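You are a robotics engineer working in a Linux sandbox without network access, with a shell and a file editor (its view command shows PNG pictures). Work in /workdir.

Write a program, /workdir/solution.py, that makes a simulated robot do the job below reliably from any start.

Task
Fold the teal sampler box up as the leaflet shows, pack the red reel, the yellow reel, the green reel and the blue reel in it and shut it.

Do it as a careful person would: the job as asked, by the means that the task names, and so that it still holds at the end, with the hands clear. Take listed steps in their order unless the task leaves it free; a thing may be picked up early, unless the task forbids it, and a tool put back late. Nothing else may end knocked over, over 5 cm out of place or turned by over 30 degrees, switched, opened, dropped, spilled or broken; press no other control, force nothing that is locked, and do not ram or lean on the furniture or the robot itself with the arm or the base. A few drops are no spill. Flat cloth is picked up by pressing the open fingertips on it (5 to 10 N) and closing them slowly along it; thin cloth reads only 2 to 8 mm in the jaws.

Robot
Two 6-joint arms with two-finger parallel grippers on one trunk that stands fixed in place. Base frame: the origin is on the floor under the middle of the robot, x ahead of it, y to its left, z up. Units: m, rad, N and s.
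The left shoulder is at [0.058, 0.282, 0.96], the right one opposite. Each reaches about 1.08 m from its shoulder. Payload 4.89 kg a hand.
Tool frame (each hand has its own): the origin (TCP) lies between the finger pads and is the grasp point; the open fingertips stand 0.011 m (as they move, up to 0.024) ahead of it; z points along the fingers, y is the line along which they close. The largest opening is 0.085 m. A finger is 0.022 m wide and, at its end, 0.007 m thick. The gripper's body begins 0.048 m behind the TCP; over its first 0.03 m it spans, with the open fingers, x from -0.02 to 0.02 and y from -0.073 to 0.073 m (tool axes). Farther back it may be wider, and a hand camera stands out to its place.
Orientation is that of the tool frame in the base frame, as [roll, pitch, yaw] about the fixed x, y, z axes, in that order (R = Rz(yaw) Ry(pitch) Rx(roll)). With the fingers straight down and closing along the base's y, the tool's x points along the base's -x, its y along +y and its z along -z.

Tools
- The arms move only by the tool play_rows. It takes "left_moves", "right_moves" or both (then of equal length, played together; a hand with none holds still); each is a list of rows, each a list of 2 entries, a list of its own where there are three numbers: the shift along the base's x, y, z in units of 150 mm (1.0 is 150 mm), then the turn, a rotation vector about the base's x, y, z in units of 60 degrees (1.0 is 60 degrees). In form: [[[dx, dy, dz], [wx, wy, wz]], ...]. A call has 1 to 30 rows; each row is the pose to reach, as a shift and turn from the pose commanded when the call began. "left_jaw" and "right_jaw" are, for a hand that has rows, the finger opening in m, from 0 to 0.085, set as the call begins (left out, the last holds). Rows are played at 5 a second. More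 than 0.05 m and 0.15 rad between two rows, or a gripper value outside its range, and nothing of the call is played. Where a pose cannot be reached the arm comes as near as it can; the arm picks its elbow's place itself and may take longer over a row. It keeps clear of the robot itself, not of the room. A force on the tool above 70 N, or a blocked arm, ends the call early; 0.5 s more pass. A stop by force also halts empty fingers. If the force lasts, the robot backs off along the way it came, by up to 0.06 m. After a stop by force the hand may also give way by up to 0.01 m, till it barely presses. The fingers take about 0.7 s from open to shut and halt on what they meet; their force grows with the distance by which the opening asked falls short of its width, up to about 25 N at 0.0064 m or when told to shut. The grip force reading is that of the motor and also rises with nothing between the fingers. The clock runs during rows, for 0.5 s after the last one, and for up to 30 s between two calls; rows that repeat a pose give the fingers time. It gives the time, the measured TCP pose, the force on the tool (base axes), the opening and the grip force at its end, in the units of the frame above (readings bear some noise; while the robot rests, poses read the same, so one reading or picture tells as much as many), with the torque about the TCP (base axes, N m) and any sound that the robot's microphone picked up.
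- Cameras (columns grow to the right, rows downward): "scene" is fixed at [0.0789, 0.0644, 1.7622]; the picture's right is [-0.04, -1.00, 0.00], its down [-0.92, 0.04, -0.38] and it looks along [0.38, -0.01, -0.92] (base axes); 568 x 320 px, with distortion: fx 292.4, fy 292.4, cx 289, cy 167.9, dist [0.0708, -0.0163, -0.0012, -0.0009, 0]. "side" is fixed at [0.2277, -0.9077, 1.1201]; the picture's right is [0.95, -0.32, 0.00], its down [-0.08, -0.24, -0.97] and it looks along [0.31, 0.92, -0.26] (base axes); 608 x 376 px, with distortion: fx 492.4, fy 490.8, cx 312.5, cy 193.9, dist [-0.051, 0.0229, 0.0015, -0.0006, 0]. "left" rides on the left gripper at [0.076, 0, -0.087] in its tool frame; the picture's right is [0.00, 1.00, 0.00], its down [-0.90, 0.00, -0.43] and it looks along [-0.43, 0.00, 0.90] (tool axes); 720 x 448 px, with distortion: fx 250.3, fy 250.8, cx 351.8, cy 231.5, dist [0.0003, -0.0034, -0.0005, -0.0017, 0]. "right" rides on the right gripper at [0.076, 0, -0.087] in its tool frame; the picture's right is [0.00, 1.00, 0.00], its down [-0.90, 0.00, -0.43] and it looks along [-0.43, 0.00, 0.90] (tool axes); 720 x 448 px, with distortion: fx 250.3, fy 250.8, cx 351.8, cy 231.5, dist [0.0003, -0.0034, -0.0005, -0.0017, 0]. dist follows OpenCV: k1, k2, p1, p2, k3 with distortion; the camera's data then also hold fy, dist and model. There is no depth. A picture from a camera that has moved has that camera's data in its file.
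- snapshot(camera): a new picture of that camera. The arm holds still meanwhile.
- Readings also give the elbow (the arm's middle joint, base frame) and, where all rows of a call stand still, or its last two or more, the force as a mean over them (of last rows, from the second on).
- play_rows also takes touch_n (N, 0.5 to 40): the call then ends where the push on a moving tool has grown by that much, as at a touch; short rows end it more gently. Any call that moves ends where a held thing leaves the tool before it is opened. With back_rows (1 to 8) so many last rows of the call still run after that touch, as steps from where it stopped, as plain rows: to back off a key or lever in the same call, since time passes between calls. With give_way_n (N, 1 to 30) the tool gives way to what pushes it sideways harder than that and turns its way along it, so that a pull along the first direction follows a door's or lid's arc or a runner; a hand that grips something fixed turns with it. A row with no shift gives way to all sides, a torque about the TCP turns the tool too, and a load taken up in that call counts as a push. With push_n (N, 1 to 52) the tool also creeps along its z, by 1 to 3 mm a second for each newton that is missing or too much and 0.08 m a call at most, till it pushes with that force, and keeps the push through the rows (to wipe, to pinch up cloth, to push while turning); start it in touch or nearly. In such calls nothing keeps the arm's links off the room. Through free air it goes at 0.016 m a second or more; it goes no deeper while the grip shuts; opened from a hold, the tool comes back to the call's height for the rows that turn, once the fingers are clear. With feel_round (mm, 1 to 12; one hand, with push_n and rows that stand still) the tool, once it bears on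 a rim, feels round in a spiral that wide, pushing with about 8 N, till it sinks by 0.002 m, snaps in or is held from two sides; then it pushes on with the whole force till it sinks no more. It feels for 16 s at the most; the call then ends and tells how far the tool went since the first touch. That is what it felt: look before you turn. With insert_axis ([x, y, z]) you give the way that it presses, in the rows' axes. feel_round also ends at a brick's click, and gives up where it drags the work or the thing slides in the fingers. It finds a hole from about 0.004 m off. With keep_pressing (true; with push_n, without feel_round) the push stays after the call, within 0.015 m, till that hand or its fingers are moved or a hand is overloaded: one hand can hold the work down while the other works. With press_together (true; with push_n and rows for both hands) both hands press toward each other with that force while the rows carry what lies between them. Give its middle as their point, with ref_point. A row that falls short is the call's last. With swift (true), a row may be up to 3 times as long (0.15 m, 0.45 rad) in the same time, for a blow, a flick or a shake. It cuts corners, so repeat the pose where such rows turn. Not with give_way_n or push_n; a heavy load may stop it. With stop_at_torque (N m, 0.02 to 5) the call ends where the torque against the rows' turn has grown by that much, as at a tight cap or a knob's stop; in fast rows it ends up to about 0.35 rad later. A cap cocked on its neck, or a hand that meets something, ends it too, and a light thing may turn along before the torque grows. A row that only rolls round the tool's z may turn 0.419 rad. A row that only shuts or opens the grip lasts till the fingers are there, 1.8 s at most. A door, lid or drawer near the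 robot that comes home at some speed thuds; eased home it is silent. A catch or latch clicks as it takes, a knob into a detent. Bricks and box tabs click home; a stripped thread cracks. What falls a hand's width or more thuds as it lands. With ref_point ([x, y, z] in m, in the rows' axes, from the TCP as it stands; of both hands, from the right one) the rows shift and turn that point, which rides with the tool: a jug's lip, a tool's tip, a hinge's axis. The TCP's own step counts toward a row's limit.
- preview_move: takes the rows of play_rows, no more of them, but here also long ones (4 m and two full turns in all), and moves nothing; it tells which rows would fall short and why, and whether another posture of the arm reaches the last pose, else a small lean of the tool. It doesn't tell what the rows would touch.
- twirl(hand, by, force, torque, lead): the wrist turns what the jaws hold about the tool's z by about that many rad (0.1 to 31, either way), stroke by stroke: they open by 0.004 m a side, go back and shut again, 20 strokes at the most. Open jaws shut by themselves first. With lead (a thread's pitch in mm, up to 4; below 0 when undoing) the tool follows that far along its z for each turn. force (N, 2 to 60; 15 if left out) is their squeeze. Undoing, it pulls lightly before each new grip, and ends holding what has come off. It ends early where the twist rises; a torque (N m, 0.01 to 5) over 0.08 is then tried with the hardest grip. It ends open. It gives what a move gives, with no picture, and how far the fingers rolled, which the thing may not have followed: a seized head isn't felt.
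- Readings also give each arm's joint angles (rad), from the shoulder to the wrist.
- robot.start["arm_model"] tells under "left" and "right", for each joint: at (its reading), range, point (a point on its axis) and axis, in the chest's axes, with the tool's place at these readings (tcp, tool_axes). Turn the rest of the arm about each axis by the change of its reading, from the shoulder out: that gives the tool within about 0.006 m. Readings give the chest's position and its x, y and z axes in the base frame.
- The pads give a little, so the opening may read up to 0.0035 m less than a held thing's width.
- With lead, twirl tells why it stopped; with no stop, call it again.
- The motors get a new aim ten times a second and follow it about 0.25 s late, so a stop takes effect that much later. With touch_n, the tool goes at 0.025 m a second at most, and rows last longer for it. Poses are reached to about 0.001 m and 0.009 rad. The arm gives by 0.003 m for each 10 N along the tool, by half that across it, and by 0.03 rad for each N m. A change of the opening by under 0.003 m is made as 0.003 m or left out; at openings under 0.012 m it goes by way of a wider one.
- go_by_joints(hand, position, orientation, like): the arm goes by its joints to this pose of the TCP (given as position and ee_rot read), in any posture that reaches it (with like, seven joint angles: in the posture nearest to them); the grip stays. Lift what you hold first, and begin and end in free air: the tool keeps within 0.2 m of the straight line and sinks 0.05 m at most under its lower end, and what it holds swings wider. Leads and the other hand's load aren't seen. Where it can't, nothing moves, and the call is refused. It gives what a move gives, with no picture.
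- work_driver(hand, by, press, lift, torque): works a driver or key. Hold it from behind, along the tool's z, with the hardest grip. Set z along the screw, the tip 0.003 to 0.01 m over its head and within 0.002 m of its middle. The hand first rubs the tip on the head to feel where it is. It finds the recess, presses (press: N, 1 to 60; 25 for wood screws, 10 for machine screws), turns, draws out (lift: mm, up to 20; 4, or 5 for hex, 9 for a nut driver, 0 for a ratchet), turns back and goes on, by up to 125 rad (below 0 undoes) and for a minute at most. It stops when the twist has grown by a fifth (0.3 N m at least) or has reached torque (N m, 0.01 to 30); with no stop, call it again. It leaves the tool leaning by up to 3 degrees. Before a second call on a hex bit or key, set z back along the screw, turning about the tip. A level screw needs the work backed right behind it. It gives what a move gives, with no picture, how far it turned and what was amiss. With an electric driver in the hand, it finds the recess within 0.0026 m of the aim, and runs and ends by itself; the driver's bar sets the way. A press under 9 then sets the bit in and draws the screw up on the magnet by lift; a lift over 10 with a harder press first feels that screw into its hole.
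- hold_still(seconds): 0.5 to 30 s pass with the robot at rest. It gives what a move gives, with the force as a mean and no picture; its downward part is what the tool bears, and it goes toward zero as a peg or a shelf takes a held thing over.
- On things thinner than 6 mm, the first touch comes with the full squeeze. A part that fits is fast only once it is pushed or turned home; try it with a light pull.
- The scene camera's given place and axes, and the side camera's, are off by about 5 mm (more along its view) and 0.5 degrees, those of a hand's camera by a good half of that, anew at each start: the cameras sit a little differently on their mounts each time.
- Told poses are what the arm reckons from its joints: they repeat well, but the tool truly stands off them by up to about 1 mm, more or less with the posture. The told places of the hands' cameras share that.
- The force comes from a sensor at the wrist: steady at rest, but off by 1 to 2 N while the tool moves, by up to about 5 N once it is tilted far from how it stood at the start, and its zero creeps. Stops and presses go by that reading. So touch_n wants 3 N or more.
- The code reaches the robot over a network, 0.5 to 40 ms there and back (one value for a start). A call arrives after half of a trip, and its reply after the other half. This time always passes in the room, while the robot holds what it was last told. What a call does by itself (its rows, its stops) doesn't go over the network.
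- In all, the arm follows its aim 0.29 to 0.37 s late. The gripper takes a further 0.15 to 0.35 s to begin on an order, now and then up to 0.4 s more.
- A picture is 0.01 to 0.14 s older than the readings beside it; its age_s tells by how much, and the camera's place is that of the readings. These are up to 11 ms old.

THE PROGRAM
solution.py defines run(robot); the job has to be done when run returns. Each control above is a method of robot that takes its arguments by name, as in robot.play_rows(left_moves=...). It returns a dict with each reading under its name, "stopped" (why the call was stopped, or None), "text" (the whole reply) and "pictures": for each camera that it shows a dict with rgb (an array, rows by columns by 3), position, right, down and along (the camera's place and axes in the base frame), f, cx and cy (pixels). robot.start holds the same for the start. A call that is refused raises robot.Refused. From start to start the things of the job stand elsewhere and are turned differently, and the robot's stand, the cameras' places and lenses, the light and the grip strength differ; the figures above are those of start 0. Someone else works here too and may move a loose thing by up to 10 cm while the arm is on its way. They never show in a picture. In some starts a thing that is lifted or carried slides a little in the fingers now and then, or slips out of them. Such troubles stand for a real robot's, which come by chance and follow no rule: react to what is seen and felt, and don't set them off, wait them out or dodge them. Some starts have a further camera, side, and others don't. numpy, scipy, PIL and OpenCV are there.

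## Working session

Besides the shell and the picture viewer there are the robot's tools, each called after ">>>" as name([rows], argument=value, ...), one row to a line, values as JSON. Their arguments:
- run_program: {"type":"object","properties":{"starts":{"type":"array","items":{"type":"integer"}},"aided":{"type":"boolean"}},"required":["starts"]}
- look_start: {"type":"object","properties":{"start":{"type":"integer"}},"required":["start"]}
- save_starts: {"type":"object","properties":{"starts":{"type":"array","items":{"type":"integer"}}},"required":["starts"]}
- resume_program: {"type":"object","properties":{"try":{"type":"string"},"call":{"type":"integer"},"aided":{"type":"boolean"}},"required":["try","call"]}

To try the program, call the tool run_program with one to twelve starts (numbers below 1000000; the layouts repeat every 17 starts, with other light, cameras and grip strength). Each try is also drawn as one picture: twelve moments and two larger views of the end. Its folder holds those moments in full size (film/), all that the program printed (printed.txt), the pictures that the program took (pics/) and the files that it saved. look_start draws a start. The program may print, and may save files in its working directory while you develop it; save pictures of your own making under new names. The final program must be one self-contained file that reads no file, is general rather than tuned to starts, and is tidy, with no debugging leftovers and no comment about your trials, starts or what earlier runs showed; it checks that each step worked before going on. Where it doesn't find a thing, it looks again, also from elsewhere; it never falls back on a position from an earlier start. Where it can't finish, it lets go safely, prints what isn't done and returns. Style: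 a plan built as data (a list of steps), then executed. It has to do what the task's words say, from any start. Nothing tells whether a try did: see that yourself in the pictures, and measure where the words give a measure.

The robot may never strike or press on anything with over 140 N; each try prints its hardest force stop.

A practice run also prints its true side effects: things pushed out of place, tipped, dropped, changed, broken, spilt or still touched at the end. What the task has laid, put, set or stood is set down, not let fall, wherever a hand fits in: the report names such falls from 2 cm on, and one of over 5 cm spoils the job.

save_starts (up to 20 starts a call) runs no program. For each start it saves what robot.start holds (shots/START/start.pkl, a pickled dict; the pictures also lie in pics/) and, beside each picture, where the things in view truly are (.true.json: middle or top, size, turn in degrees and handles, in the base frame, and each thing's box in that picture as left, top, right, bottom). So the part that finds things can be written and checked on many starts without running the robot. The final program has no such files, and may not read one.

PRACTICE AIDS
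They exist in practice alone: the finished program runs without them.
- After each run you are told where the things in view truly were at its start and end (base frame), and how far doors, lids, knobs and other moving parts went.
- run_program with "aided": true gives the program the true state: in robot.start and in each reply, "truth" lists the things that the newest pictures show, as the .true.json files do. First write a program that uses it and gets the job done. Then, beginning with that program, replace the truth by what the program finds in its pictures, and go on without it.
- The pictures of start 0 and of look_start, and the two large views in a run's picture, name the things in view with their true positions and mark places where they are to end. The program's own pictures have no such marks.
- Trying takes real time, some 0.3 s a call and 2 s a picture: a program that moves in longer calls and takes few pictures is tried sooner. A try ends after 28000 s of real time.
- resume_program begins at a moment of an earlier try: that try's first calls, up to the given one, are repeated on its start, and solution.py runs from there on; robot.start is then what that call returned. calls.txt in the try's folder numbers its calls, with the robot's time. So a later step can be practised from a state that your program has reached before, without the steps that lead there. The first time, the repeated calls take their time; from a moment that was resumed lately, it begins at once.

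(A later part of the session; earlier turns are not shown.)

>>> run_program(starts=[0,7,13], aided=true)

```text
start 0: the program ran to its end; ended at 254 s after 130 calls; force stops 0; side effects: none; picture: runs/029_start0/film.png
truly, at the start (base frame, m): teal sampler box middle [0.426, -0.114, 0.746], turned -88.0 degrees; red reel middle [0.243, -0.002, 0.761], turned 136.0 degrees; teal sampler box inside top [0.428, -0.114, 0.748], turned -88.0 degrees; yellow reel middle [0.314, 0.057, 0.761], turned -95.0 degrees; green reel middle [0.459, 0.056, 0.761], turned -83.0 degrees; blue reel middle [0.562, 0.034, 0.761], turned -47.0 degrees; show tray leaflet middle [0.803, 0.375, 0.884], turned -90.0 degrees; side rail middle [0.668, 0.26, 0.753], turned -90.0 degrees; side rail middle [0.62, 0.26, 0.753], turned -90.0 degrees; corner post middle [0.57, 0.285, 0.768], turned -90.0 degrees; corner post middle [0.57, 0.235, 0.768], turned -90.0 degrees; corner post middle [0.57, 0.335, 0.768], turned -90.0 degrees; light switch rocker middle [0.886, -0.25, 1.143], turned to 7.0 degrees (shut -7.0, open 7.0); corner post middle [0.57, 0.185, 0.768], turned -90.0 degrees; teal sampler box right lid wing middle [0.615, -0.203, 0.746], turned to 0.0 degrees (shut 90.0, open 0.0); end board middle [0.515, 0.11, 0.765], turned 0.0 degrees
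truly, at the end (base frame, m): teal sampler box middle [0.406, -0.137, 0.747], turned -87.0 degrees; red reel middle [0.243, -0.002, 0.761], turned 136.0 degrees; teal sampler box inside top [0.408, -0.137, 0.748], turned -87.0 degrees; yellow reel middle [0.314, 0.057, 0.761], turned -95.0 degrees; green reel middle [0.459, 0.056, 0.761], turned -83.0 degrees; blue reel middle [0.562, 0.034, 0.761], turned -47.0 degrees; teal sampler box left lid wing middle [0.588, -0.052, 0.763], turned to 95.2 degrees (shut 90.0, open 0.0); sampler box leaflet middle [0.81, -0.083, 0.884], turned -90.0 degrees; teal sampler box lid flap middle [0.673, -0.123, 0.747], turned to 0.2 degrees (shut 90.0, open 0.0); teal sampler box left back ear middle [0.473, -0.077, 0.77], turned to 85.5 degrees (shut 90.0, open 0.0); teal sampler box lid middle [0.589, -0.127, 0.747], turned to 0.1 degrees (shut 90.0, open 0.0); teal sampler box back wall middle [0.5, -0.132, 0.747], turned to -0.1 degrees (shut 90.0, open 0.0); teal sampler box right back ear middle [0.479, -0.19, 0.77], turned to 86.0 degrees (shut 90.0, open 0.0); teal sampler box right lid wing middle [0.596, -0.203, 0.763], turned to 94.8 degrees (shut 90.0, open 0.0); teal sampler box left side middle [0.402, -0.055, 0.769], turned to 88.7 degrees (shut 90.0, open 0.0); teal sampler box right side middle [0.41, -0.219, 0.769], turned to 88.7 degrees (shut 90.0, open 0.0)
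truly, parts that move: light switch rocker turns from -7 (shut) to 7 (open) degrees: 7 at the start, 7 to 7 on the way, 7 at the end; teal sampler box right lid wing turns from 90 (shut) to 0 (open) degrees: 0 at the start, 0 to 169.3 on the way, 94.8 at the end; teal sampler box left back ear turns from 90 (shut) to 0 (open) degrees: 0 at the start, -27.9 to 165.7 on the way, 85.5 at the end; teal sampler box right back ear turns from 90 (shut) to 0 (open) degrees: 0 at the start, -27.9 to 166.7 on the way, 86 at the end; teal sampler box right side turns from 90 (shut) to 0 (open) degrees: 0 at the start, 0 to 146.6 on the way, 88.7 at the end; teal sampler box left side turns from 90 (shut) to 0 (open) degrees: 0 at the start, 0 to 146.5 on the way, 88.7 at the end; teal sampler box back wall turns from 90 (shut) to 0 (open) degrees: -0 at the start, -0.3 to 0.2 on the way, -0.1 at the end; teal sampler box left lid wing turns from 90 (shut) to 0 (open) degrees: 0 at the start, 0 to 169.6 on the way, 95.2 at the end
                                                                                                                                                                                                                                                                                                                                                                                                                                                                                                                                                                                                                                                                                                                                                                                                                                                                                                                                                                                                                                                                                                                                                                                                                                                                                                                                                                                                                    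                                                                                                                                                                                                                                                                                                                                                                                                                                                                                                                                                                                                                                                                                                                                                                                                                                                                                                                                                                                                                                                                                                                                                FAILED 10 crease the flap 253.6

start 7: the program ran to its end; ended at 124 s after 66 calls; force stops 0; side effects: none; picture: runs/029_start7/film.png
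truly, at the start (base frame, m): teal sampler box middle [0.526, -0.167, 0.746], turned 70.0 degrees; red reel middle [0.286, 0.053, 0.761], turned -97.0 degrees; teal sampler box inside top [0.524, -0.167, 0.748], turned 70.0 degrees; yellow reel middle [0.355, 0.057, 0.761], turned -86.0 degrees; green reel middle [0.456, 0.023, 0.761], turned -82.0 degrees; blue reel middle [0.546, 0.002, 0.761], turned 173.0 degrees; corner post middle [0.57, 0.185, 0.768], turned -90.0 degrees; corner post middle [0.57, 0.235, 0.768], turned -90.0 degrees; corner post middle [0.57, 0.285, 0.768], turned -90.0 degrees; side rail middle [0.62, 0.26, 0.753], turned -90.0 degrees; side rail middle [0.668, 0.26, 0.753], turned -90.0 degrees; end board middle [0.515, 0.11, 0.765], turned 0.0 degrees; corner post middle [0.57, 0.335, 0.768], turned -90.0 degrees; teal sampler box left front ear middle [0.581, -0.298, 0.746], turned to -0.0 degrees (shut 90.0, open 0.0); show tray leaflet middle [0.804, 0.375, 0.884], turned -90.0 degrees; teal sampler box wall top middle [0.639, -0.208, 0.746], turned to -0.0 degrees (shut 90.0, open 0.0)
truly, at the end (base frame, m): teal sampler box middle [0.528, -0.168, 0.746], turned 70.0 degrees; red reel middle [0.286, 0.053, 0.761], turned -97.0 degrees; teal sampler box inside top [0.527, -0.167, 0.748], turned 70.0 degrees; yellow reel middle [0.355, 0.057, 0.761], turned -86.0 degrees; green reel middle [0.456, 0.023, 0.761], turned -82.0 degrees; blue reel middle [0.6, 0.022, 0.761], turned 169.0 degrees; teal sampler box left side middle [0.5, -0.246, 0.769], turned to 84.8 degrees (shut 90.0, open 0.0); teal sampler box right side middle [0.557, -0.089, 0.769], turned to 85.9 degrees (shut 90.0, open 0.0); teal sampler box right back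 ear middle [0.482, -0.089, 0.771], turned to 85.6 degrees (shut 90.0, open 0.0); teal sampler box right front ear middle [0.615, -0.141, 0.771], turned to 81.1 degrees (shut 90.0, open 0.0); teal sampler box left back ear middle [0.41, -0.219, 0.768], turned to -10.8 degrees (shut 90.0, open 0.0); teal sampler box left front ear middle [0.588, -0.284, 0.768], turned to -10.8 degrees (shut 90.0, open 0.0); teal sampler box back wall middle [0.44, -0.135, 0.747], turned to 0.0 degrees (shut 90.0, open 0.0); teal sampler box front wall middle [0.617, -0.2, 0.747], turned to 0.0 degrees (shut 90.0, open 0.0); teal sampler box wall top middle [0.641, -0.209, 0.747], turned to -0.0 degrees (shut 90.0, open 0.0); teal sampler box inner wall middle [0.665, -0.218, 0.747], turned to -0.0 degrees (shut 90.0, open 0.0)
truly, parts that move: teal sampler box left front ear turns from 90 (shut) to 0 (open) degrees: -0 at the start, -25.5 to -0 on the way, -10.8 at the end; teal sampler box wall top turns from 90 (shut) to 0 (open) degrees: -0 at the start, -0 to -0 on the way, -0 at the end; teal sampler box right back ear turns from 90 (shut) to 0 (open) degrees: 0 at the start, -27.9 to 165.4 on the way, 85.6 at the end; teal sampler box left side turns from 90 (shut) to 0 (open) degrees: 0 at the start, 0 to 145.2 on the way, 84.8 at the end; teal sampler box left back ear turns from 90 (shut) to 0 (open) degrees: 0 at the start, -25.5 to 0.1 on the way, -10.8 at the end; teal sampler box right side turns from 90 (shut) to 0 (open) degrees: 0 at the start, 0 to 146.2 on the way, 85.9 at the end; teal sampler box right lid wing turns from 90 (shut) to 0 (open) degrees: 0 at the start, 0 to 0 on the way, -0 at the end; teal sampler box back wall turns from 90 (shut) to 0 (open) degrees: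 -0 at the start, -0 to 0.2 on the way, 0 at the end
                                                                                                                                                                                                                                                                                                                                                                                                                                                                                                                                                                                                                                                                                                                                                                                                                                                                                                                                                                                                                                                                                                                                                                                                                                                                                                                                                                                                                                                                                                                                                                                                                                                                                                                                                                                                                                                                                                                                                                                                                                                                                                                                                                                                                                                                                                                                                                                                                                           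                                                                                                                    FAILED 4 fold the left ears in 123.5

start 13: the program ran to its end; ended at 224 s after 118 calls; force stops 1, the hardest at 79 N; side effects: none; picture: runs/029_start13/film.png
truly, at the start (base frame, m): teal sampler box middle [0.446, -0.078, 0.746], turned -107.0 degrees; red reel middle [0.291, 0.062, 0.761], turned 123.0 degrees; teal sampler box inside top [0.448, -0.079, 0.748], turned -107.0 degrees; yellow reel middle [0.416, 0.085, 0.761], turned 101.0 degrees; green reel middle [0.504, 0.095, 0.761], turned -108.0 degrees; blue reel middle [0.6, 0.058, 0.761], turned -113.0 degrees; corner post middle [0.62, 0.235, 0.768], turned -90.0 degrees; corner post middle [0.62, 0.285, 0.768], turned -90.0 degrees; end board middle [0.565, 0.16, 0.765], turned 0.0 degrees; corner post middle [0.62, 0.335, 0.768], turned -90.0 degrees; side rail middle [0.67, 0.31, 0.753], turned -90.0 degrees; corner post middle [0.62, 0.385, 0.768], turned -90.0 degrees; show tray middle [0.441, 0.31, 0.757], turned -90.0 degrees; light switch rocker middle [0.936, -0.2, 1.143], turned to 7.0 degrees (shut -7.0, open 7.0); teal sampler box right lid wing middle [0.597, -0.222, 0.746], turned to 0.0 degrees (shut 90.0, open 0.0); side rail middle [0.718, 0.31, 0.753], turned -90.0 degrees
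truly, at the end (base frame, m): teal sampler box middle [0.491, -0.093, 0.747], turned -100.0 degrees; red reel middle [0.291, 0.062, 0.761], turned 123.0 degrees; teal sampler box inside top [0.492, -0.094, 0.748], turned -100.0 degrees; yellow reel middle [0.416, 0.085, 0.761], turned 101.0 degrees; green reel middle [0.504, 0.095, 0.761], turned -108.0 degrees; blue reel middle [0.6, 0.058, 0.761], turned -113.0 degrees; teal sampler box left back ear middle [0.57, -0.049, 0.771], turned to 85.9 degrees (shut 90.0, open 0.0); teal sampler box right back ear middle [0.55, -0.162, 0.771], turned to 85.8 degrees (shut 90.0, open 0.0); teal sampler box left side middle [0.505, -0.011, 0.769], turned to 85.9 degrees (shut 90.0, open 0.0); teal sampler box right side middle [0.476, -0.175, 0.769], turned to 85.9 degrees (shut 90.0, open 0.0); teal sampler box back wall middle [0.583, -0.11, 0.747], turned to -0.0 degrees (shut 90.0, open 0.0); teal sampler box left lid wing middle [0.69, -0.033, 0.747], turned to 0.0 degrees (shut 90.0, open 0.0); teal sampler box right lid wing middle [0.658, -0.218, 0.747], turned to 0.0 degrees (shut 90.0, open 0.0); teal sampler box lid middle [0.671, -0.125, 0.747], turned to 0.0 degrees (shut 90.0, open 0.0); teal sampler box left front ear middle [0.43, -0.027, 0.771], turned to 84.1 degrees (shut 90.0, open 0.0); teal sampler box right front ear middle [0.411, -0.135, 0.771], turned to 84.1 degrees (shut 90.0, open 0.0)
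truly, parts that move: light switch rocker turns from -7 (shut) to 7 (open) degrees: 7 at the start, 7 to 7 on the way, 7 at the end; teal sampler box right lid wing turns from 90 (shut) to 0 (open) degrees: 0 at the start, 0 to 0 on the way, 0 at the end; teal sampler box right back ear turns from 90 (shut) to 0 (open) degrees: 0 at the start, -27.9 to 165.9 on the way, 85.8 at the end; teal sampler box left side turns from 90 (shut) to 0 (open) degrees: -0 at the start, -0 to 146.6 on the way, 85.9 at the end; teal sampler box left back ear turns from 90 (shut) to 0 (open) degrees: 0 at the start, -27.9 to 166.4 on the way, 85.9 at the end; teal sampler box back wall turns from 90 (shut) to 0 (open) degrees: -0 at the start, -0.3 to 0.3 on the way, -0 at the end; teal sampler box right side turns from 90 (shut) to 0 (open) degrees: 0 at the start, 0 to 146.6 on the way, 85.9 at the end; teal sampler box lid turns from 90 (shut) to 0 (open) degrees: -0 at the start, -0 to -0 on the way, 0 at the end
                                                                                                                                                                                                                                                                                                                                                                                                                                                                                                                                                                                                                                                                                                                                                                                                                                                                                                                                                                                                                                                                                                                                                                                                                                                                                                                                                                                                                                       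                                                                                                                                                                                                                                                                                                                                                                                                                                                                                                                                                                                                                                                                                                                                                                                                                                                                                                                                                                                                                                                                                                           FAILED 6 fold the front wall up and lock it 223.8
```

```bash
cd /workdir && cat > w/log.sh <<'E'
#!/bin/bash
# log.sh RUNPREFIX [from] [to]
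awk -v a=${2:-0} -v b=${3:-99} '/^== /{k=$2} k>=a && k<=b && !/^#/' /workdir/runs/$1/printed.txt | sed -E 's/  +/ /g; s/\[ /[/g; s/ \]/]/g; s/\. / /g; s/\.\]/]/g; s/stopped in row//; s/: the force on the to.*//' | cut -c1-${W:-190}
E
chmod +x w/log.sh; bash w/log.sh 029_start0
```

```text
== 0 find the blank call 0 t 0.0
 search 0.95 [439 -128 0] 700
 2 hover:571 l[-115 69 275.3] F[0.5 0.3 0] r[114.9 68.8 275.1] F[0.3 -0.4 0.7] B=(562,34,761,0) G=(459,56,761,0) R=(243,-2,761,0) Y=(314,57,761,0) box=(426,-114,746,-88,0) 
 search 0.87 [421 -116 0] 750
 5 hover:571 l[-85 39 225] F[-0.5 0.7 0.1] r[85.7 39.1 224.7] F[-0.2 0.4 -0.3] 
 search 0.89 [427 -116 0] 738
 fit 7 627 335 [427.3 -115.1 1.5] 745.7 true at [-1.1 -1.3] -0.5
 8 survey:660 l[-130.1 -0 125.3] F[0.1 -0.4 0.1] r[-0 -0.5 18.2] F[-0.3 -0.2 0.6] 
 9 touch:552 r[-0.2 0.4 2.1] F[0.5 -0.2 1.3]  13 (right hand): the force on the t
 fit 9 627 335 [427.3 -115.1 1.5] 744.8 true at [-1.1 -1.3] -0.5
 border [0.0, -1.0] 300
 border [-1.0, 0.0] -212
 border [1.0, 0.0] 726
 reels 6 y[315.2 55.3] r[244.8 -3] g[460.1 54.6] b[562.7 33] 
 10 hover:571 l[-85 -0.2 124.8] F[-0.1 -0.6 0.2] r[85.4 -0.7 124.8] F[0.6 -0.3 -0] 
 fit 12 263 197 [427.2 -115.1 1.5] 744.8 true at [-1.2 -1.2] -0.5
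 reels 5 y[315.2 55.1] r[244.9 -3.4] b[562.8 32.3] 
== 1 make room for the walls call 12 t 18.8
== 2 fold the right side up call 12 t 18.8
 13 set_down:760 r[141.7 -0.5 40.2] F[0.1 0 0.9] l[-25.3 -0.5 40.6] F[0.2 -0.7 -0.1] 
 14 touch:552 r[142.1 -0.2 0.1] F[-0.7 0.2 0.8] l[-25 -0.4 10.9] F[0.1 -0.6 0.6]  15 (right hand): the force on the t
 15 set_down:765 l[-25 -0.2 5.5] F[-3.6 -6.6 28.3] 
 16 pry:772 r[136.4 -0.6 0.3] F[12.9 0.5 0.4] 
 17 pry:777 r[116.8 -0.8 38] F[10.5 -2.5 8.7] rs=56.7 
 18 pry:779 r[140.4 -1.3 2.5] F[-0.2 0.1 1] rs=25.0 
 19 fold_up:806 r[63.8 -0.8 23.9] F[10.9 -2.8 13.1] rbe=-15.9 rfe=-15.9 rs=143.0 
 21 fold_up:809 r[82.2 -0.5 52.4] F[-0.4 0.4 -0.4] rbe=-12.5 rfe=-12.5 rs=85.8 
 22 hover:571 l[-85.4 -0 125.2] F[-0.5 -0.3 0.1] r[84.9 -0.6 124.9] F[-0.3 -0.2 -0.1] 
 fit 24 203 180 [427.8 -115 1.5] 744.8 true at [-1.1 -1.7] -0.5
 reels 5 y[315.3 55.1] r[245 -3.4] b[562.9 32.4] 
 angle right side 86 0.71
== 3 fold the left side up call 24 t 47.5
 25 set_down:760 l[-141.4 -0.9 40.3] F[0.6 0.2 0.3] r[24.7 -0.2 40.5] F[-0.8 0.2 0.6] 
 26 touch:552 l[-141.2 0 0.4] F[0.9 0.3 0.1] r[24.9 -0.5 11.2] F[-0.1 0.2 0.7]  14 (left hand)
 27 set_down:765 r[25 -0.5 5.3] F[0.4 -8.8 32.6] 
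 28 pry:772 l[-137.6 -0 1.2] F[-11.2 0.9 3.1] 
 29 pry:777 l[-117.6 0.1 38.3] F[-11.2 -0.1 9.7] ls=55.7 
 30 pry:779 l[-140.5 0.6 2.5] F[0.4 -0.6 0.4] ls=24.5 
 31 fold_up:806 l[-64.4 0.9 24] F[-12.7 -3.5 11.3] lbe=-16.2 lfe=-16.2 ls=143.1 
 33 fold_up:809 l[-82.4 0 53] F[1.2 0.3 -0.3] box=(428,-115,746,-88,0) lbe=-12.6 lfe=-12.6 ls=85.6 
 34 hover:571 l[-85.3 0.1 125.6] F[0.8 0.3 -0.6] r[85.4 -0.2 124.8] F[0.5 0.5 0.3] 
 fit 36 144 154 [429 -115.7 1.6] 744.8 true at [-0.7 -1] -0.4
 reels 4 y[315.3 55] r[245 -3.6] b[563 32.4] 
 angle left side 85 0.64
== 4 fold the left ears in call 36 t 77.3
 37 fold_ears:831 l[-122.3 -99.9 70] F[0 -0.5 0.9] r[37.8 -0 12.6] F[-1.1 -0.3 0.9] 
 38 fold_ears:832 r[38 0.1 6.1] F[-1.1 -5.1 26.7] 
 39 fold_ears:835 l[-122.4 -100.2 8.5] F[0.2 -0.4 0.8] 
 40 fold_ears:837 l[-56.2 -40.9 8.4] F[0.2 -0.6 0.1] lfe=158.2 ls=84.3 
 41 fold_ears:838 l[-39.2 -56.3 65.3] F[-0.2 0 0.3] lfe=82.3 ls=78.9 
 42 fold_ears:835 l[-122.3 100.1 8.9] F[-0.5 -0.5 1.1] 
 43 fold_ears:837 l[-60.5 36.6 8.9] F[0.7 0.3 0.5] lbe=165.7 ls=82.7 
 44 fold_ears:838 l[-41.5 51 65.9] F[0.2 0.3 -0.5] lbe=86.5 ls=79.1 
 45 fold_ears:839 l[-110.6 -0.4 36.5] F[0.5 -0 0.8] ls=86.2 
 46 hover:571 l[-84.9 -0.4 125] F[-0.4 -0.3 0.1] r[84.8 0.1 125.1] F[-0.1 -0.4 0.8] 
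 fit 48 145 146 [429.3 -116.2 1.5] 744.8 true at [-1.3 -1.3] -0.5
 reels 4 y[315.5 54.7] r[245.1 -3.8] b[563.2 32.1] 
 angle left side 86 0.63
 angle left front ear 83 0.34
 angle left back ear 88 0.36
== 5 fold the right ears in call 48 t 99.7
 49 fold_ears:831 r[121.9 -100.2 70] F[-0.4 0.5 -0.3] l[-37.9 0.2 12] F[-0.1 -0.5 0.2] 
 50 fold_ears:832 l[-38.1 -0.1 6.5] F[-2.7 -4.7 22] 
 51 fold_ears:835 r[122 -100.1 8.1] F[-0 0.7 -0.4] 
 52 fold_ears:837 r[55.1 -41.2 8.2] F[-1 -0.3 -0.1] rfe=158.1 rs=84.5 
 53 fold_ears:838 r[37.9 -56.4 65.2] F[-0.7 0 -1.5] rfe=82.4 rs=78.8 
 54 fold_ears:835 r[122.5 99.6 8.1] F[-0.9 0.1 -0.6] 
 55 fold_ears:837 r[60.4 36.7 8.2] F[-1.3 0.8 -1] rbe=166.7 rs=82.3 
 56 fold_ears:838 r[41.6 51.5 65.3] F[-0.7 0.2 -1.1] rbe=87.0 rs=79.2 
 57 fold_ears:839 r[109.8 0 36.3] F[-0.3 0.6 -1.1] rs=86.2 
 58 hover:571 l[-85.7 0.3 125.2] F[-0.4 -0 0.2] r[85.5 -0.3 125.7] F[-0.3 0.2 -0.9] 
 fit 60 146 165 [429.9 -116.1 1.6] 744.8 true at [-1.2 -0.8] -0.4
 reels 4 y[315.3 55] r[245 -3.5] b[562.9 32.5] 
 angle right side 86 0.70
 angle right front ear 84 0.34
 angle right back ear 91 0.30
== 6 fold the front wall up and lock it call 60 t 122.1
 61 set_down:760 r[12 -176.6 40.6] F[-0.9 -0 0.3] l[-41.8 24.7 40.4] F[0.7 -1 0.2] 
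 62 touch:552 r[11.8 -175.6 0.2] F[-0.5 0.5 0.2] l[-42.9 25.1 11.6] F[0.7 -0.8 -0]  14 (right hand): the force on the t
 63 set_down:765 l[-42.7 25 6.5] F[-5.5 -6.6 29.1] 
 64 pry:772 r[13 -170.9 0.4] F[1.8 -9.3 2] box=(431,-116,746,-88,0) 
 65 pry:777 r[13.4 -153.5 34] F[5 -12.6 8.4] iw=32.8 wt=16.8 
 66 pry:779 r[12.5 -175.6 2.9] F[0.1 -0.5 0] iw=11.9 wt=3.4 
 68 fold_front:867 r[30.4 -39.3 15.1] F[-1.2 6.9 12.5] fw=88.6 iw=103.7 lfe=89.4 rfe=89.4 wt=48.9 
 69 fold_front:868 r[30.2 -40.9 5] F[-0.1 4.5 7.3] iw=108.0 wt=53.0 
 70 rise:563 l[-42.4 27.7 69.9] F[0.8 -0.5 -0.8] lbe=85.6 
 71 fold_front:872 l[-34.8 -62.4 9.1] F[0.5 0.1 0.1] o39.9 rbe=86.1 
 72 grip:556 l[-34.7 -68.6 8] F[-0.4 -1.7 1.8] o9.7 fw=90.6 iw=121.0 ls=87.6 rs=87.6 wt=58.3 
 73 fold_front:875 r[30 -68.8 57.8] F[-0.7 0.1 -0.3] iw=120.0 wt=59.3 
 74 fold_front:878 r[29.7 -68.6 51.2] F[-0.2 -4 20.2] wt=60.2 
 75 fold_front:878 r[29.7 -68.4 51.1] F[0.2 -5.5 26.3] iw=118.8 
 76 fold_front:878 r[29.8 -68.3 51] F[0.5 -6.9 31.9] wt=61.3 
 77 grip:556 l[-35.2 -68.8 10] F[0.7 0.4 -0.4] o30.4 iw=99.6 ls=88.8 rs=88.8 wt=79.3 heard: click, click
 78 rise:563 l[-35.1 -69.3 70.2] F[0.3 -0.3 -0.6] o30.4 
 79 hover:571 l[-85.1 99.9 124.9] F[0.4 0.5 0] r[85.2 99.3 124.9] F[-0.3 0.7 0.3] 
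 fit 81 119 159 [433 -117.7 2.3] 744.8 true at [-1.8 -1.9] 0.3
 reels 4 y[315.7 55.2] r[244.4 -2.1] g[460.4 54.2] 
== 7 make room for the lid call 81 t 163.1
 82 make_room:726 l[-189.6 -0 124.9] F[0.3 -0.2 -0.1] r[-9.7 -0.7 9.9] F[-0.2 -0.4 0.6] fw=89.5 
 83 make_room:727 r[10.6 -32.9 10] F[-0.5 -0.4 -0.4] box=(411,-130,746,-87,0) 
 84 hover:571 l[-84.9 99.5 124.6] F[0 -0 0.1] r[85.4 99.5 125.5] F[0.5 -0.5 -0.5] 
 fit 86 116 163 [412.7 -130.3 2.5] 744.8 true at [-0.3 -1.7] -0.5
 reels 3 b[562.8 32.6] 
 87 make_room:726 l[-190.1 -0.4 125.2] F[0.4 0 0.3] r[-9.6 -0.5 10.8] F[-1 -0.1 0.8] 
 88 make_room:727 r[-1.3 -11.8 9.9] F[-1 -0 0.2] box=(404,-136,746,-87,0) 
 89 hover:571 l[-84.3 99.8 124.4] F[0.6 -0 -0.5] r[85.7 99.5 125] F[-0.1 0.1 0] 
 fit 91 121 163 [406.4 -137.3 3] 744.8 true at [-1.5 -2.3] 0.0
 reels 3 y[315.4 55] b[562.7 32.4] 
== 8 crease the right wing call 91 t 178.2
 92 set_down:760 r[128.7 195.8 40.1] F[0.1 0.5 0.1] l[-24.7 186 39.8] F[-0.3 -0.5 0.5] 
 93 touch:552 r[128.8 195.9 0.3] F[0.3 -0.7 0.5] l[-24.6 186 11.1] F[-0.4 -0.7 0.4]  14 (right hand): the force on the t
 94 set_down:765 l[-24.7 186.2 5.7] F[-4.5 -6.6 25.4] 
 95 pry:772 r[123.9 195.1 0.4] F[10.8 0.1 1.9] 
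 96 pry:777 r[108.3 196.1 30.7] F[10.6 0.1 7.1] rlw=54.3 
 97 pry:779 r[127.6 195.3 2.5] F[-0.5 -1 -0.1] rlw=24.0 
 98 fold_up:806 r[60.4 195.7 8] F[0.4 -0.3 3.4] rlw=168.8 
 100 fold_up:809 r[64.3 195.4 38.1] F[-0.7 -0.1 -0.6] rlw=98.1 
 101 hover:571 l[-85 129.7 124.9] F[-0.5 -0.3 -0] r[85.3 129.4 125] F[-0.3 0 0.3] rlw=94.9 
 fit 103 94 134 [407.4 -137.3 3.2] 744.8 true at [-1.4 -2.3] 0.2
 reels 4 y[316.1 54.8] r[244.4 -2.3] g[460.5 54.1] 
 angle right wing 96 0.66
== 9 crease the left wing call 103 t 203.2
 104 set_down:760 l[-128.8 195.5 39.5] F[0.1 0.4 0.8] r[25.1 185.5 40.1] F[0.1 0.2 -0.4] 
 105 touch:552 l[-128.6 196.3 0.6] F[0.2 0.2 1] r[24.7 185.8 10.9] F[-0.5 0.3 0.5]  14 (left hand)
 106 set_down:765 r[24.7 186 5.1] F[-0.5 -6.3 28.3] 
 107 pry:772 l[-124.6 195.5 0.8] F[-12 0.3 1.7] 
 108 pry:777 l[-108.9 195.9 31.1] F[-11 -0.1 6.4] box=(406,-137,747,-87,0) llw=54.7 
 109 pry:779 l[-127.4 195.4 2.8] F[0.4 0.1 0.4] llw=24.5 
 110 fold_up:806 l[-61.6 195 8.4] F[-2.4 -0.8 3.6] llw=169.2 
 112 fold_up:809 l[-65 195.3 39] F[0 -0.1 -0.1] llw=97.7 
 113 hover:571 l[-84.9 129.7 125.1] F[0 -0.1 0.1] r[84.9 129.9 125.3] F[0.2 -0.2 -0.2] llw=95.2 
 fit 115 70 106 [407.9 -136.8 2.7] 744.8 true at [0.2 -1.9] -0.3
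 reels 4 y[316.5 54.6] r[243.8 -2] g[460.3 54.1] 
 angle left wing 96 0.64
== 10 crease the flap call 115 t 226.8
 116 set_down:760 r[-17.4 295.5 40.1] F[-0.4 0.1 0.3] l[-30.1 144.6 40.4] F[0.1 -0.9 -0.3] 
 117 touch:552 r[-17.5 295.6 5.4] F[-0.2 -0.2 -0.4] l[-30.3 144.5 11] F[0.4 -1.1 -0.4]  10 (right hand): the force on the t
crease the flap: something is under the fingers
 118 rise:563 l[-30.2 144.3 72.5] F[0.4 -0.6 -0.8] r[-17 295.5 72.6] F[0.4 -0.2 -0.7] 
 119 hover:571 l[-85.1 -30.5 125.7] F[-0.3 -0 -0.3] r[85.9 -30.3 124.9] F[0.1 -0.4 -0] 
 fit 121 68 96 [407.5 -138.2 3] 744.8 true at [-1.3 -1.4] -0.0
 reels 4 y[315 54.9] r[244.6 -3.7] g[460 54] b[562.9 32.2] 
 122 set_down:760 r[-16.5 295.1 40.3] F[-0.6 -0.3 0.7] l[-30 144.7 39.9] F[0.6 -0.3 0.1] 
 123 touch:552 r[-16.5 295.2 5.2] F[-1.1 0.8 -0.1] l[-30 144.6 11.2] F[0.5 -1 0.2]  10 (right hand): the force on the t
crease the flap: something is under the fingers
 124 rise:563 l[-30 144.7 72.6] F[0.4 -0.6 -0.2] r[-16.1 294.8 72.2] F[-0.4 0.8 0.1] 
 125 hover:571 l[-84.9 -30.4 124.9] F[0.4 0.1 0.1] r[85.2 -30.3 124.5] F[-0.6 0 0.5] 
 fit 127 67 95 [407.7 -138.2 3] 744.8 true at [-1.3 -1.7] 0.0
 reels 4 y[315.3 54.8] r[245 -3.7] g[460.2 53.9] b[563 32.3] 
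 128 set_down:760 r[-17.5 296 39.9] F[0.5 1 0.3] l[-29.9 145.2 40.4] F[0 -0.5 0] 
 129 touch:552 r[-17.2 295.9 3.4] F[0 0.1 -0.7] l[-30 145.2 11.4] F[0.4 -1.3 0.2]  11 (right hand): the force on the t
crease the flap: something is under the fingers
 130 rise:563 l[-29.8 145.3 72.4] F[0.4 -0.8 -0.6] r[-17.1 296.1 72.2] F[0.2 0.4 -1] 
 FAILED 10 crease the flap 253.6
```

```bash
cd /workdir && W=150 bash w/log.sh 029_start7 | grep -v 'set_down\|fold_ears:83\|hover\|pry:779'; W=160 bash w/log.sh 029_start13 | grep -v 'set_down\|fold_ears:83\|hover\|pry:779\|reels'
```

```text
== 0 find the blank call 0 t 0.0
 search 0.94 [523.4 -178.2 160] 700
 search 0.88 [529.4 -172.2 160] 725
 search 0.90 [523.4 -166.2 160] 737
 fit 7 621 311 [525.6 -167.9 160.1] 744.2 true at [-1 -0] 0.1
 8 survey:660 l[-130.1 -0.2 125] F[-0.2 0.4 0.1] r[-0 0.2 17.5] F[0.4 -0 0.2] 
 9 touch:552 r[-0 -0.1 3.7] F[0.3 0.1 0.7]  13 (right hand): the force on the t
 fit 9 622 311 [525.6 -167.9 160.1] 744.9 true at [-1 -0] 0.1
 border [0.0, -1.0] 300
 border [-1.0, 0.0] -210
 border [1.0, 0.01] 720
 reels 5 g[454.9 22.1] b[545.5 1.3] r[285.9 50.8] y[354.3 55.9] 
 fit 12 264 144 [526.1 -168 160.1] 744.9 true at [-0.9 0.4] 0.1
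 reels 4 g[455.2 21.7] r[283.8 54.4] y[354.7 55.3] 
== 1 make room for the walls call 12 t 18.7
== 2 fold the right side up call 12 t 18.7
 14 touch:552 r[141.4 0 -0] F[-1 -0.7 0.8] l[-24.8 -0.1 11] F[0.2 0 1.2]  15 (right hand): the force on the t
 16 pry:772 r[136.6 0.6 0.9] F[9.5 -0.1 2.9] 
 17 pry:777 r[117.3 0 37.3] F[10.6 1.4 8.7] ls=54.2 
 19 fold_up:806 r[63 0.5 24.2] F[7.3 0.5 11.7] lbe=-14.3 lfe=-14.3 ls=142.3 
 21 fold_up:809 r[82.3 0 52.5] F[-0.9 -0.4 0.3] lbe=-10.8 lfe=-10.8 ls=84.9 
 fit 24 202 146 [527.2 -167.5 160.1] 744.9 true at [-1.4 0.7] 0.1
 reels 6 g[455.1 21.5] r[283.7 53.8] y[354.4 55.2] 
 angle right side 84 0.63
== 3 fold the left side up call 24 t 47.6
 26 touch:552 l[-141.1 -0.3 0.3] F[0.1 -0.3 0.4] r[25.3 0.1 11.2] F[-0 -0.2 0.2] B=(600,22,761,0)  15 (left hand)
 28 pry:772 l[-138.2 0.7 1] F[-12.3 -1.3 1.5] 
 29 pry:777 l[-117.6 0.3 38.5] F[-9.9 1.2 7.2] rs=56.4 
 31 fold_up:806 l[-65.4 1.2 23.6] F[-12.6 4.7 11.8] rbe=-15.6 rfe=-15.7 rs=142.9 
 33 fold_up:809 l[-82.3 0.4 52.1] F[0.4 -0.5 0.1] box=(528,-167,746,70,0) rbe=-12.2 rfe=-12.2 rs=85.4 
 fit 36 143 132 [527.8 -167.9 160.1] 744.9 true at [-1 0.1] 0.1
 reels 5 g[455.3 21.6] r[283.7 53.5] y[354.7 55.2] 
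 angle left side 85 0.70
== 4 fold the left ears in call 36 t 77.2
 fit 48 146 118 [528.4 -168 160.2] 744.9 true at [-0.8 0.7] 0.2
 reels 4 g[455.4 21.6] r[283.6 54.4] y[354.9 55.2] 
 angle left side 86 0.71
 angle left front ear 83 0.34
 angle left back ear 119 0.37
fold the left ears in: the side rests at 86 degrees, its ears at 83 and 119
 fit 51 146 129 [528.2 -168.2 160.2] 744.9 true at [-1.1 0.6] 0.2
 reels 4 g[455.4 21.5] r[283.4 53.9] 
 fit 57 146 122 [528.5 -168.2 160.2] 744.9 true at [-1 0.9] 0.2
 reels 6 g[455.3 21.6] r[283.9 54.1] y[354.7 55.2] 
 angle left side 86 0.70
 angle left front ear 83 0.31
 angle left back ear 118 0.38
fold the left ears in: the side rests at 86 degrees, its ears at 83 and 118
 fit 60 152 131 [528.1 -168.3 160.2] 744.9 true at [-1.2 0.5] 0.2
 reels 3 g[454.9 21.4] r[283.6 54] 
 fit 66 145 145 [528.2 -168.4 160.2] 744.9 true at [-0.3 0.3] 0.2
 reels 5 g[455 21.6] r[284.1 53.4] y[354.4 55.3] 
 angle left side 86 0.71
 angle left front ear 83 0.32
 angle left back ear 119 0.41
fold the left ears in: the side rests at 86 degrees, its ears at 83 and 119
 FAILED 4 fold the left ears in 123.5
== 0 find the blank call 0 t 0.0
 search 0.94 [459.3 -75.7 344] 700
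 search 0.89 [441.3 -75.7 344] 750
 search 0.90 [447.3 -81.7 344] 738
 fit 7 615 338 [445.5 -78.3 342.6] 743.6 true at [-0.5 0.4] -0.4
 8 survey:660 l[-129.8 -0.3 125.2] F[0.4 -0.1 0.1] r[0 -0.2 17.9] F[0.3 -0 1.1] 
 9 touch:552 r[0.1 -0.3 4.1] F[-0.5 -0.3 1]  13 (right hand): the force on the t
 fit 9 614 337 [445.5 -78.3 342.6] 744.6 true at [-0.5 0.4] -0.4
 border [-0.01, -1.0] 243
 border [-1.0, 0.0] -260
 border [1.0, 0.03] 757
 fit 12 256 188 [445.2 -78.9 342.6] 744.6 true at [-1.1 0.5] -0.4
== 1 make room for the walls call 12 t 18.7
 13 make_room:726 l[-190.1 -0.3 125.1] F[0.2 0.1 -0.3] r[-10.2 0.3 10.4] F[-1.1 0.3 0.4] 
 14 make_room:727 r[1.4 3.9 9.7] F[-0.7 0.3 0.5] box=(446,-86,746,-107,0) 
 fit 17 263 175 [445.8 -86.7 343] 744.6 true at [-0.7 -0.1] -0.0
== 2 fold the right side up call 17 t 25.8
 19 touch:552 r[141.5 0.3 0.1] F[-0.6 0.5 -0.3] l[-24.8 -0.4 11.5] F[-0.5 -0.2 0.1]  14 (right hand): the force on the t
 21 pry:772 r[137.2 -0.4 0.6] F[12.4 0.5 4] 
 22 pry:777 r[116.6 -0.2 38.2] F[11.2 -0.5 9.1] rs=56.5 
 24 fold_up:806 r[63.5 -0.7 23.9] F[10.4 -3.1 11.2] rbe=-16.8 rfe=-16.8 rs=143.2 
 26 fold_up:809 r[82 -0.6 52.8] F[0.1 -0.4 -1.6] box=(448,-86,746,-107,0) rbe=-12.6 rfe=-12.5 rs=85.8 
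 fit 29 205 172 [447.2 -86.1 342.9] 744.6 true at [-0.3 0.8] -0.1
 angle right side 85 0.71
== 3 fold the left side up call 29 t 53.8
 31 touch:552 l[-141 -0.1 1] F[0.9 -0.2 0.8] r[24.8 0.2 11.1] F[-0.3 1.1 0.5]  13 (left hand)
 33 pry:772 l[-137.4 -0.3 1.6] F[-10.8 -2.5 3.4] 
 34 pry:777 l[-117.6 0.2 38.7] F[-11.1 -1.7 9.3] ls=55.7 
 36 fold_up:806 l[-65.1 -0.1 23.9] F[-12.1 -1.1 12.5] lbe=-16.0 lfe=-16.1 ls=143.0 
 38 fold_up:809 l[-82.3 0.4 52.6] F[0.9 0.3 0] lbe=-12.6 lfe=-12.6 ls=85.8 
 fit 41 142 150 [447.6 -86.8 342.8] 744.6 true at [-0.9 0.2] -0.2
 angle left side 85 0.66
== 4 fold the left ears in call 41 t 81.9
 fit 53 140 149 [447.6 -86.6 342.8] 744.6 true at [-0.7 0.2] -0.2
 angle left side 85 0.67
 angle left front ear 83 0.31
 angle left back ear 89 0.37
== 5 fold the right ears in call 53 t 104.4
 fit 65 146 165 [448.2 -87 342.8] 744.6 true at [-0.3 0.7] -0.2
 angle right side 86 0.72
 angle right front ear 83 0.38
 angle right back ear 90 0.36
== 6 fold the front wall up and lock it call 65 t 127.0
 67 touch:552 r[11.8 -175.9 -0] F[0.4 0.1 0.4] l[-42.4 25.4 10.8] F[0.6 -0.1 0.6]  14 (right hand): the force on the t
 69 pry:772 r[13.1 -170.3 0.4] F[1.1 -7.5 1.7] box=(450,-87,746,-107,0) 
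 70 pry:772 r[13.6 -169.1 0.3] F[1.8 -10.2 2.8] 
 71 pry:777 r[13.7 -152.9 32.8] F[3.5 -14.4 9.5] box=(452,-88,746,-106,0) iw=31.6 wt=15.4 
 74 fold_front:867 r[30 -43.1 10.6] F[0.8 0.8 0.3] iw=10.0 wt=1.1 
 75 fold_front:868 r[30.3 -43.6 5] F[2 -0.2 8.9] 
 76 rise:563 l[-42.2 27.7 70.3] F[0.3 -0.2 -0.4] 
 77 fold_front:872 l[-35 -62.2 9.1] F[0.7 -0.2 0.9] o40.0 
 78 grip:556 l[-35.3 -67.6 7.5] F[1.1 1.4 0.7] o3.2 lfe=88.2 
 79 fold_front:875 r[30.6 -67.9 58.4] F[0.4 0.4 0.2] box=(451,-86,746,-106,0) 
 80 fold_front:878 r[29.7 -68 44.7] F[-0.3 1.1 2.7] rs=87.2 
 81 fold_front:878 r[29.5 -68 43.4] F[-2.5 0.5 4.6] rfe=79.0 rs=88.3 
 82 fold_front:878 r[28.5 -68.3 41.7] F[-4.1 -0.5 5.6] rs=90.1 
 83 grip:556 l[-35 -67.9 10.2] F[1.3 0.3 -0.1] o30.1 box=(450,-89,747,-105,0) lfe=81.0 ls=85.0 rfe=78.0 rs=92.0 
 84 rise:563 l[-35.1 -68.1 70] F[0.8 0 -0.5] o30.1 
 fit 87 80 88 [450 -89.2 344.7] 744.6 true at [0.8 0.3] -0.3
fold the front wall up and lock it: the tabs didn't click home
 fit 90 128 103 [449.6 -89.9 344.6] 744.6 true at [-0.1 0.4] -0.4
 92 touch:552 r[12 -176.1 0.2] F[-0.2 0.3 -0] l[-42.4 25 10.6] F[-0.1 -0.4 -0.2] iw=8.2 lbe=86.0  15 (right hand): the force on the t
 94 fold_front:867 r[29.3 -28.4 49.9] F[1.8 -1 11.3] box=(490,-92,746,-100,0) fw=50.0 iw=109.9 lfe=87.3 ls=90.2 rfe=87.3 rs=90.2 wt=13.3  29 (right hand): the f
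fold the front wall up and lock it:  29 (right hand)
 95 rise:563 l[-43.9 32.1 70.5] F[0.1 -0.1 -1.1] r[29.2 -28 70.1] F[1.3 1 0.8] fw=23.4 iw=57.6 lfe=81.0 ls=86.2 rfe=79.6 rs=86.2 wt=2.7 
 fit 98 2 11 [461.8 -69.8 338.9] 744.6 true at [10.2 35.3] -11.1
 search 0.80 [481.8 -94.4 350.6] 744.646317593516
 fit 101 128 106 [490.1 -92.3 349.6] 744.6 true at [-0.5 0.8] -0.4
 103 touch:552 r[11.6 -175 0.2] F[-0.5 -0.3 0.7] l[-41.9 24.4 11.3] F[-1.1 -0.7 -0.6]  14 (right hand): the force on the t
 105 fold_front:867 r[30.4 -41.3 13.5] F[0.2 3.2 7.7] fw=89.9 iw=121.1 lfe=89.6 rfe=89.6 wt=32.2 
 106 fold_front:868 r[30.9 -41.5 5.3] F[1.3 3.8 7.5] iw=123.5 wt=35.3 
 107 rise:563 l[-42 24.5 70] F[-0.5 -0.2 -1.2] 
 108 fold_front:872 l[-35.1 -61.8 8.7] F[-0.4 -0.1 0.1] o40.0 
 109 grip:556 l[-35.4 -68.8 7.8] F[-2 -3.4 2.1] o9.2 iw=122.3 ls=87.4 rs=87.4 wt=56.9 
 110 fold_front:875 r[30.5 -69.1 58.3] F[1 -0.2 -0.3] iw=120.9 wt=58.4 
 111 fold_front:878 r[29.9 -69.1 51.3] F[1.8 -5.3 20.6] iw=120.0 wt=59.5 
 112 fold_front:878 r[30 -69 51.2] F[2.2 -6 24] 
 113 fold_front:878 r[29.9 -68.9 51.1] F[2.7 -7.1 29.3] iw=119.0 wt=60.5 
 114 grip:556 l[-34.9 -69.4 9.8] F[-0.1 -0.1 -0.5] o30.1 iw=105.8 wt=69.3 
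 115 rise:563 l[-34.8 -69.7 69.8] F[0.1 -0.4 -0.8] o30.1 
 fit 118 80 85 [490.5 -93.1 349.5] 744.6 true at [-0.2 0.4] -0.5
fold the front wall up and lock it: the tabs didn't click home
 FAILED 6 fold the front wall up and lock it 223.8
```

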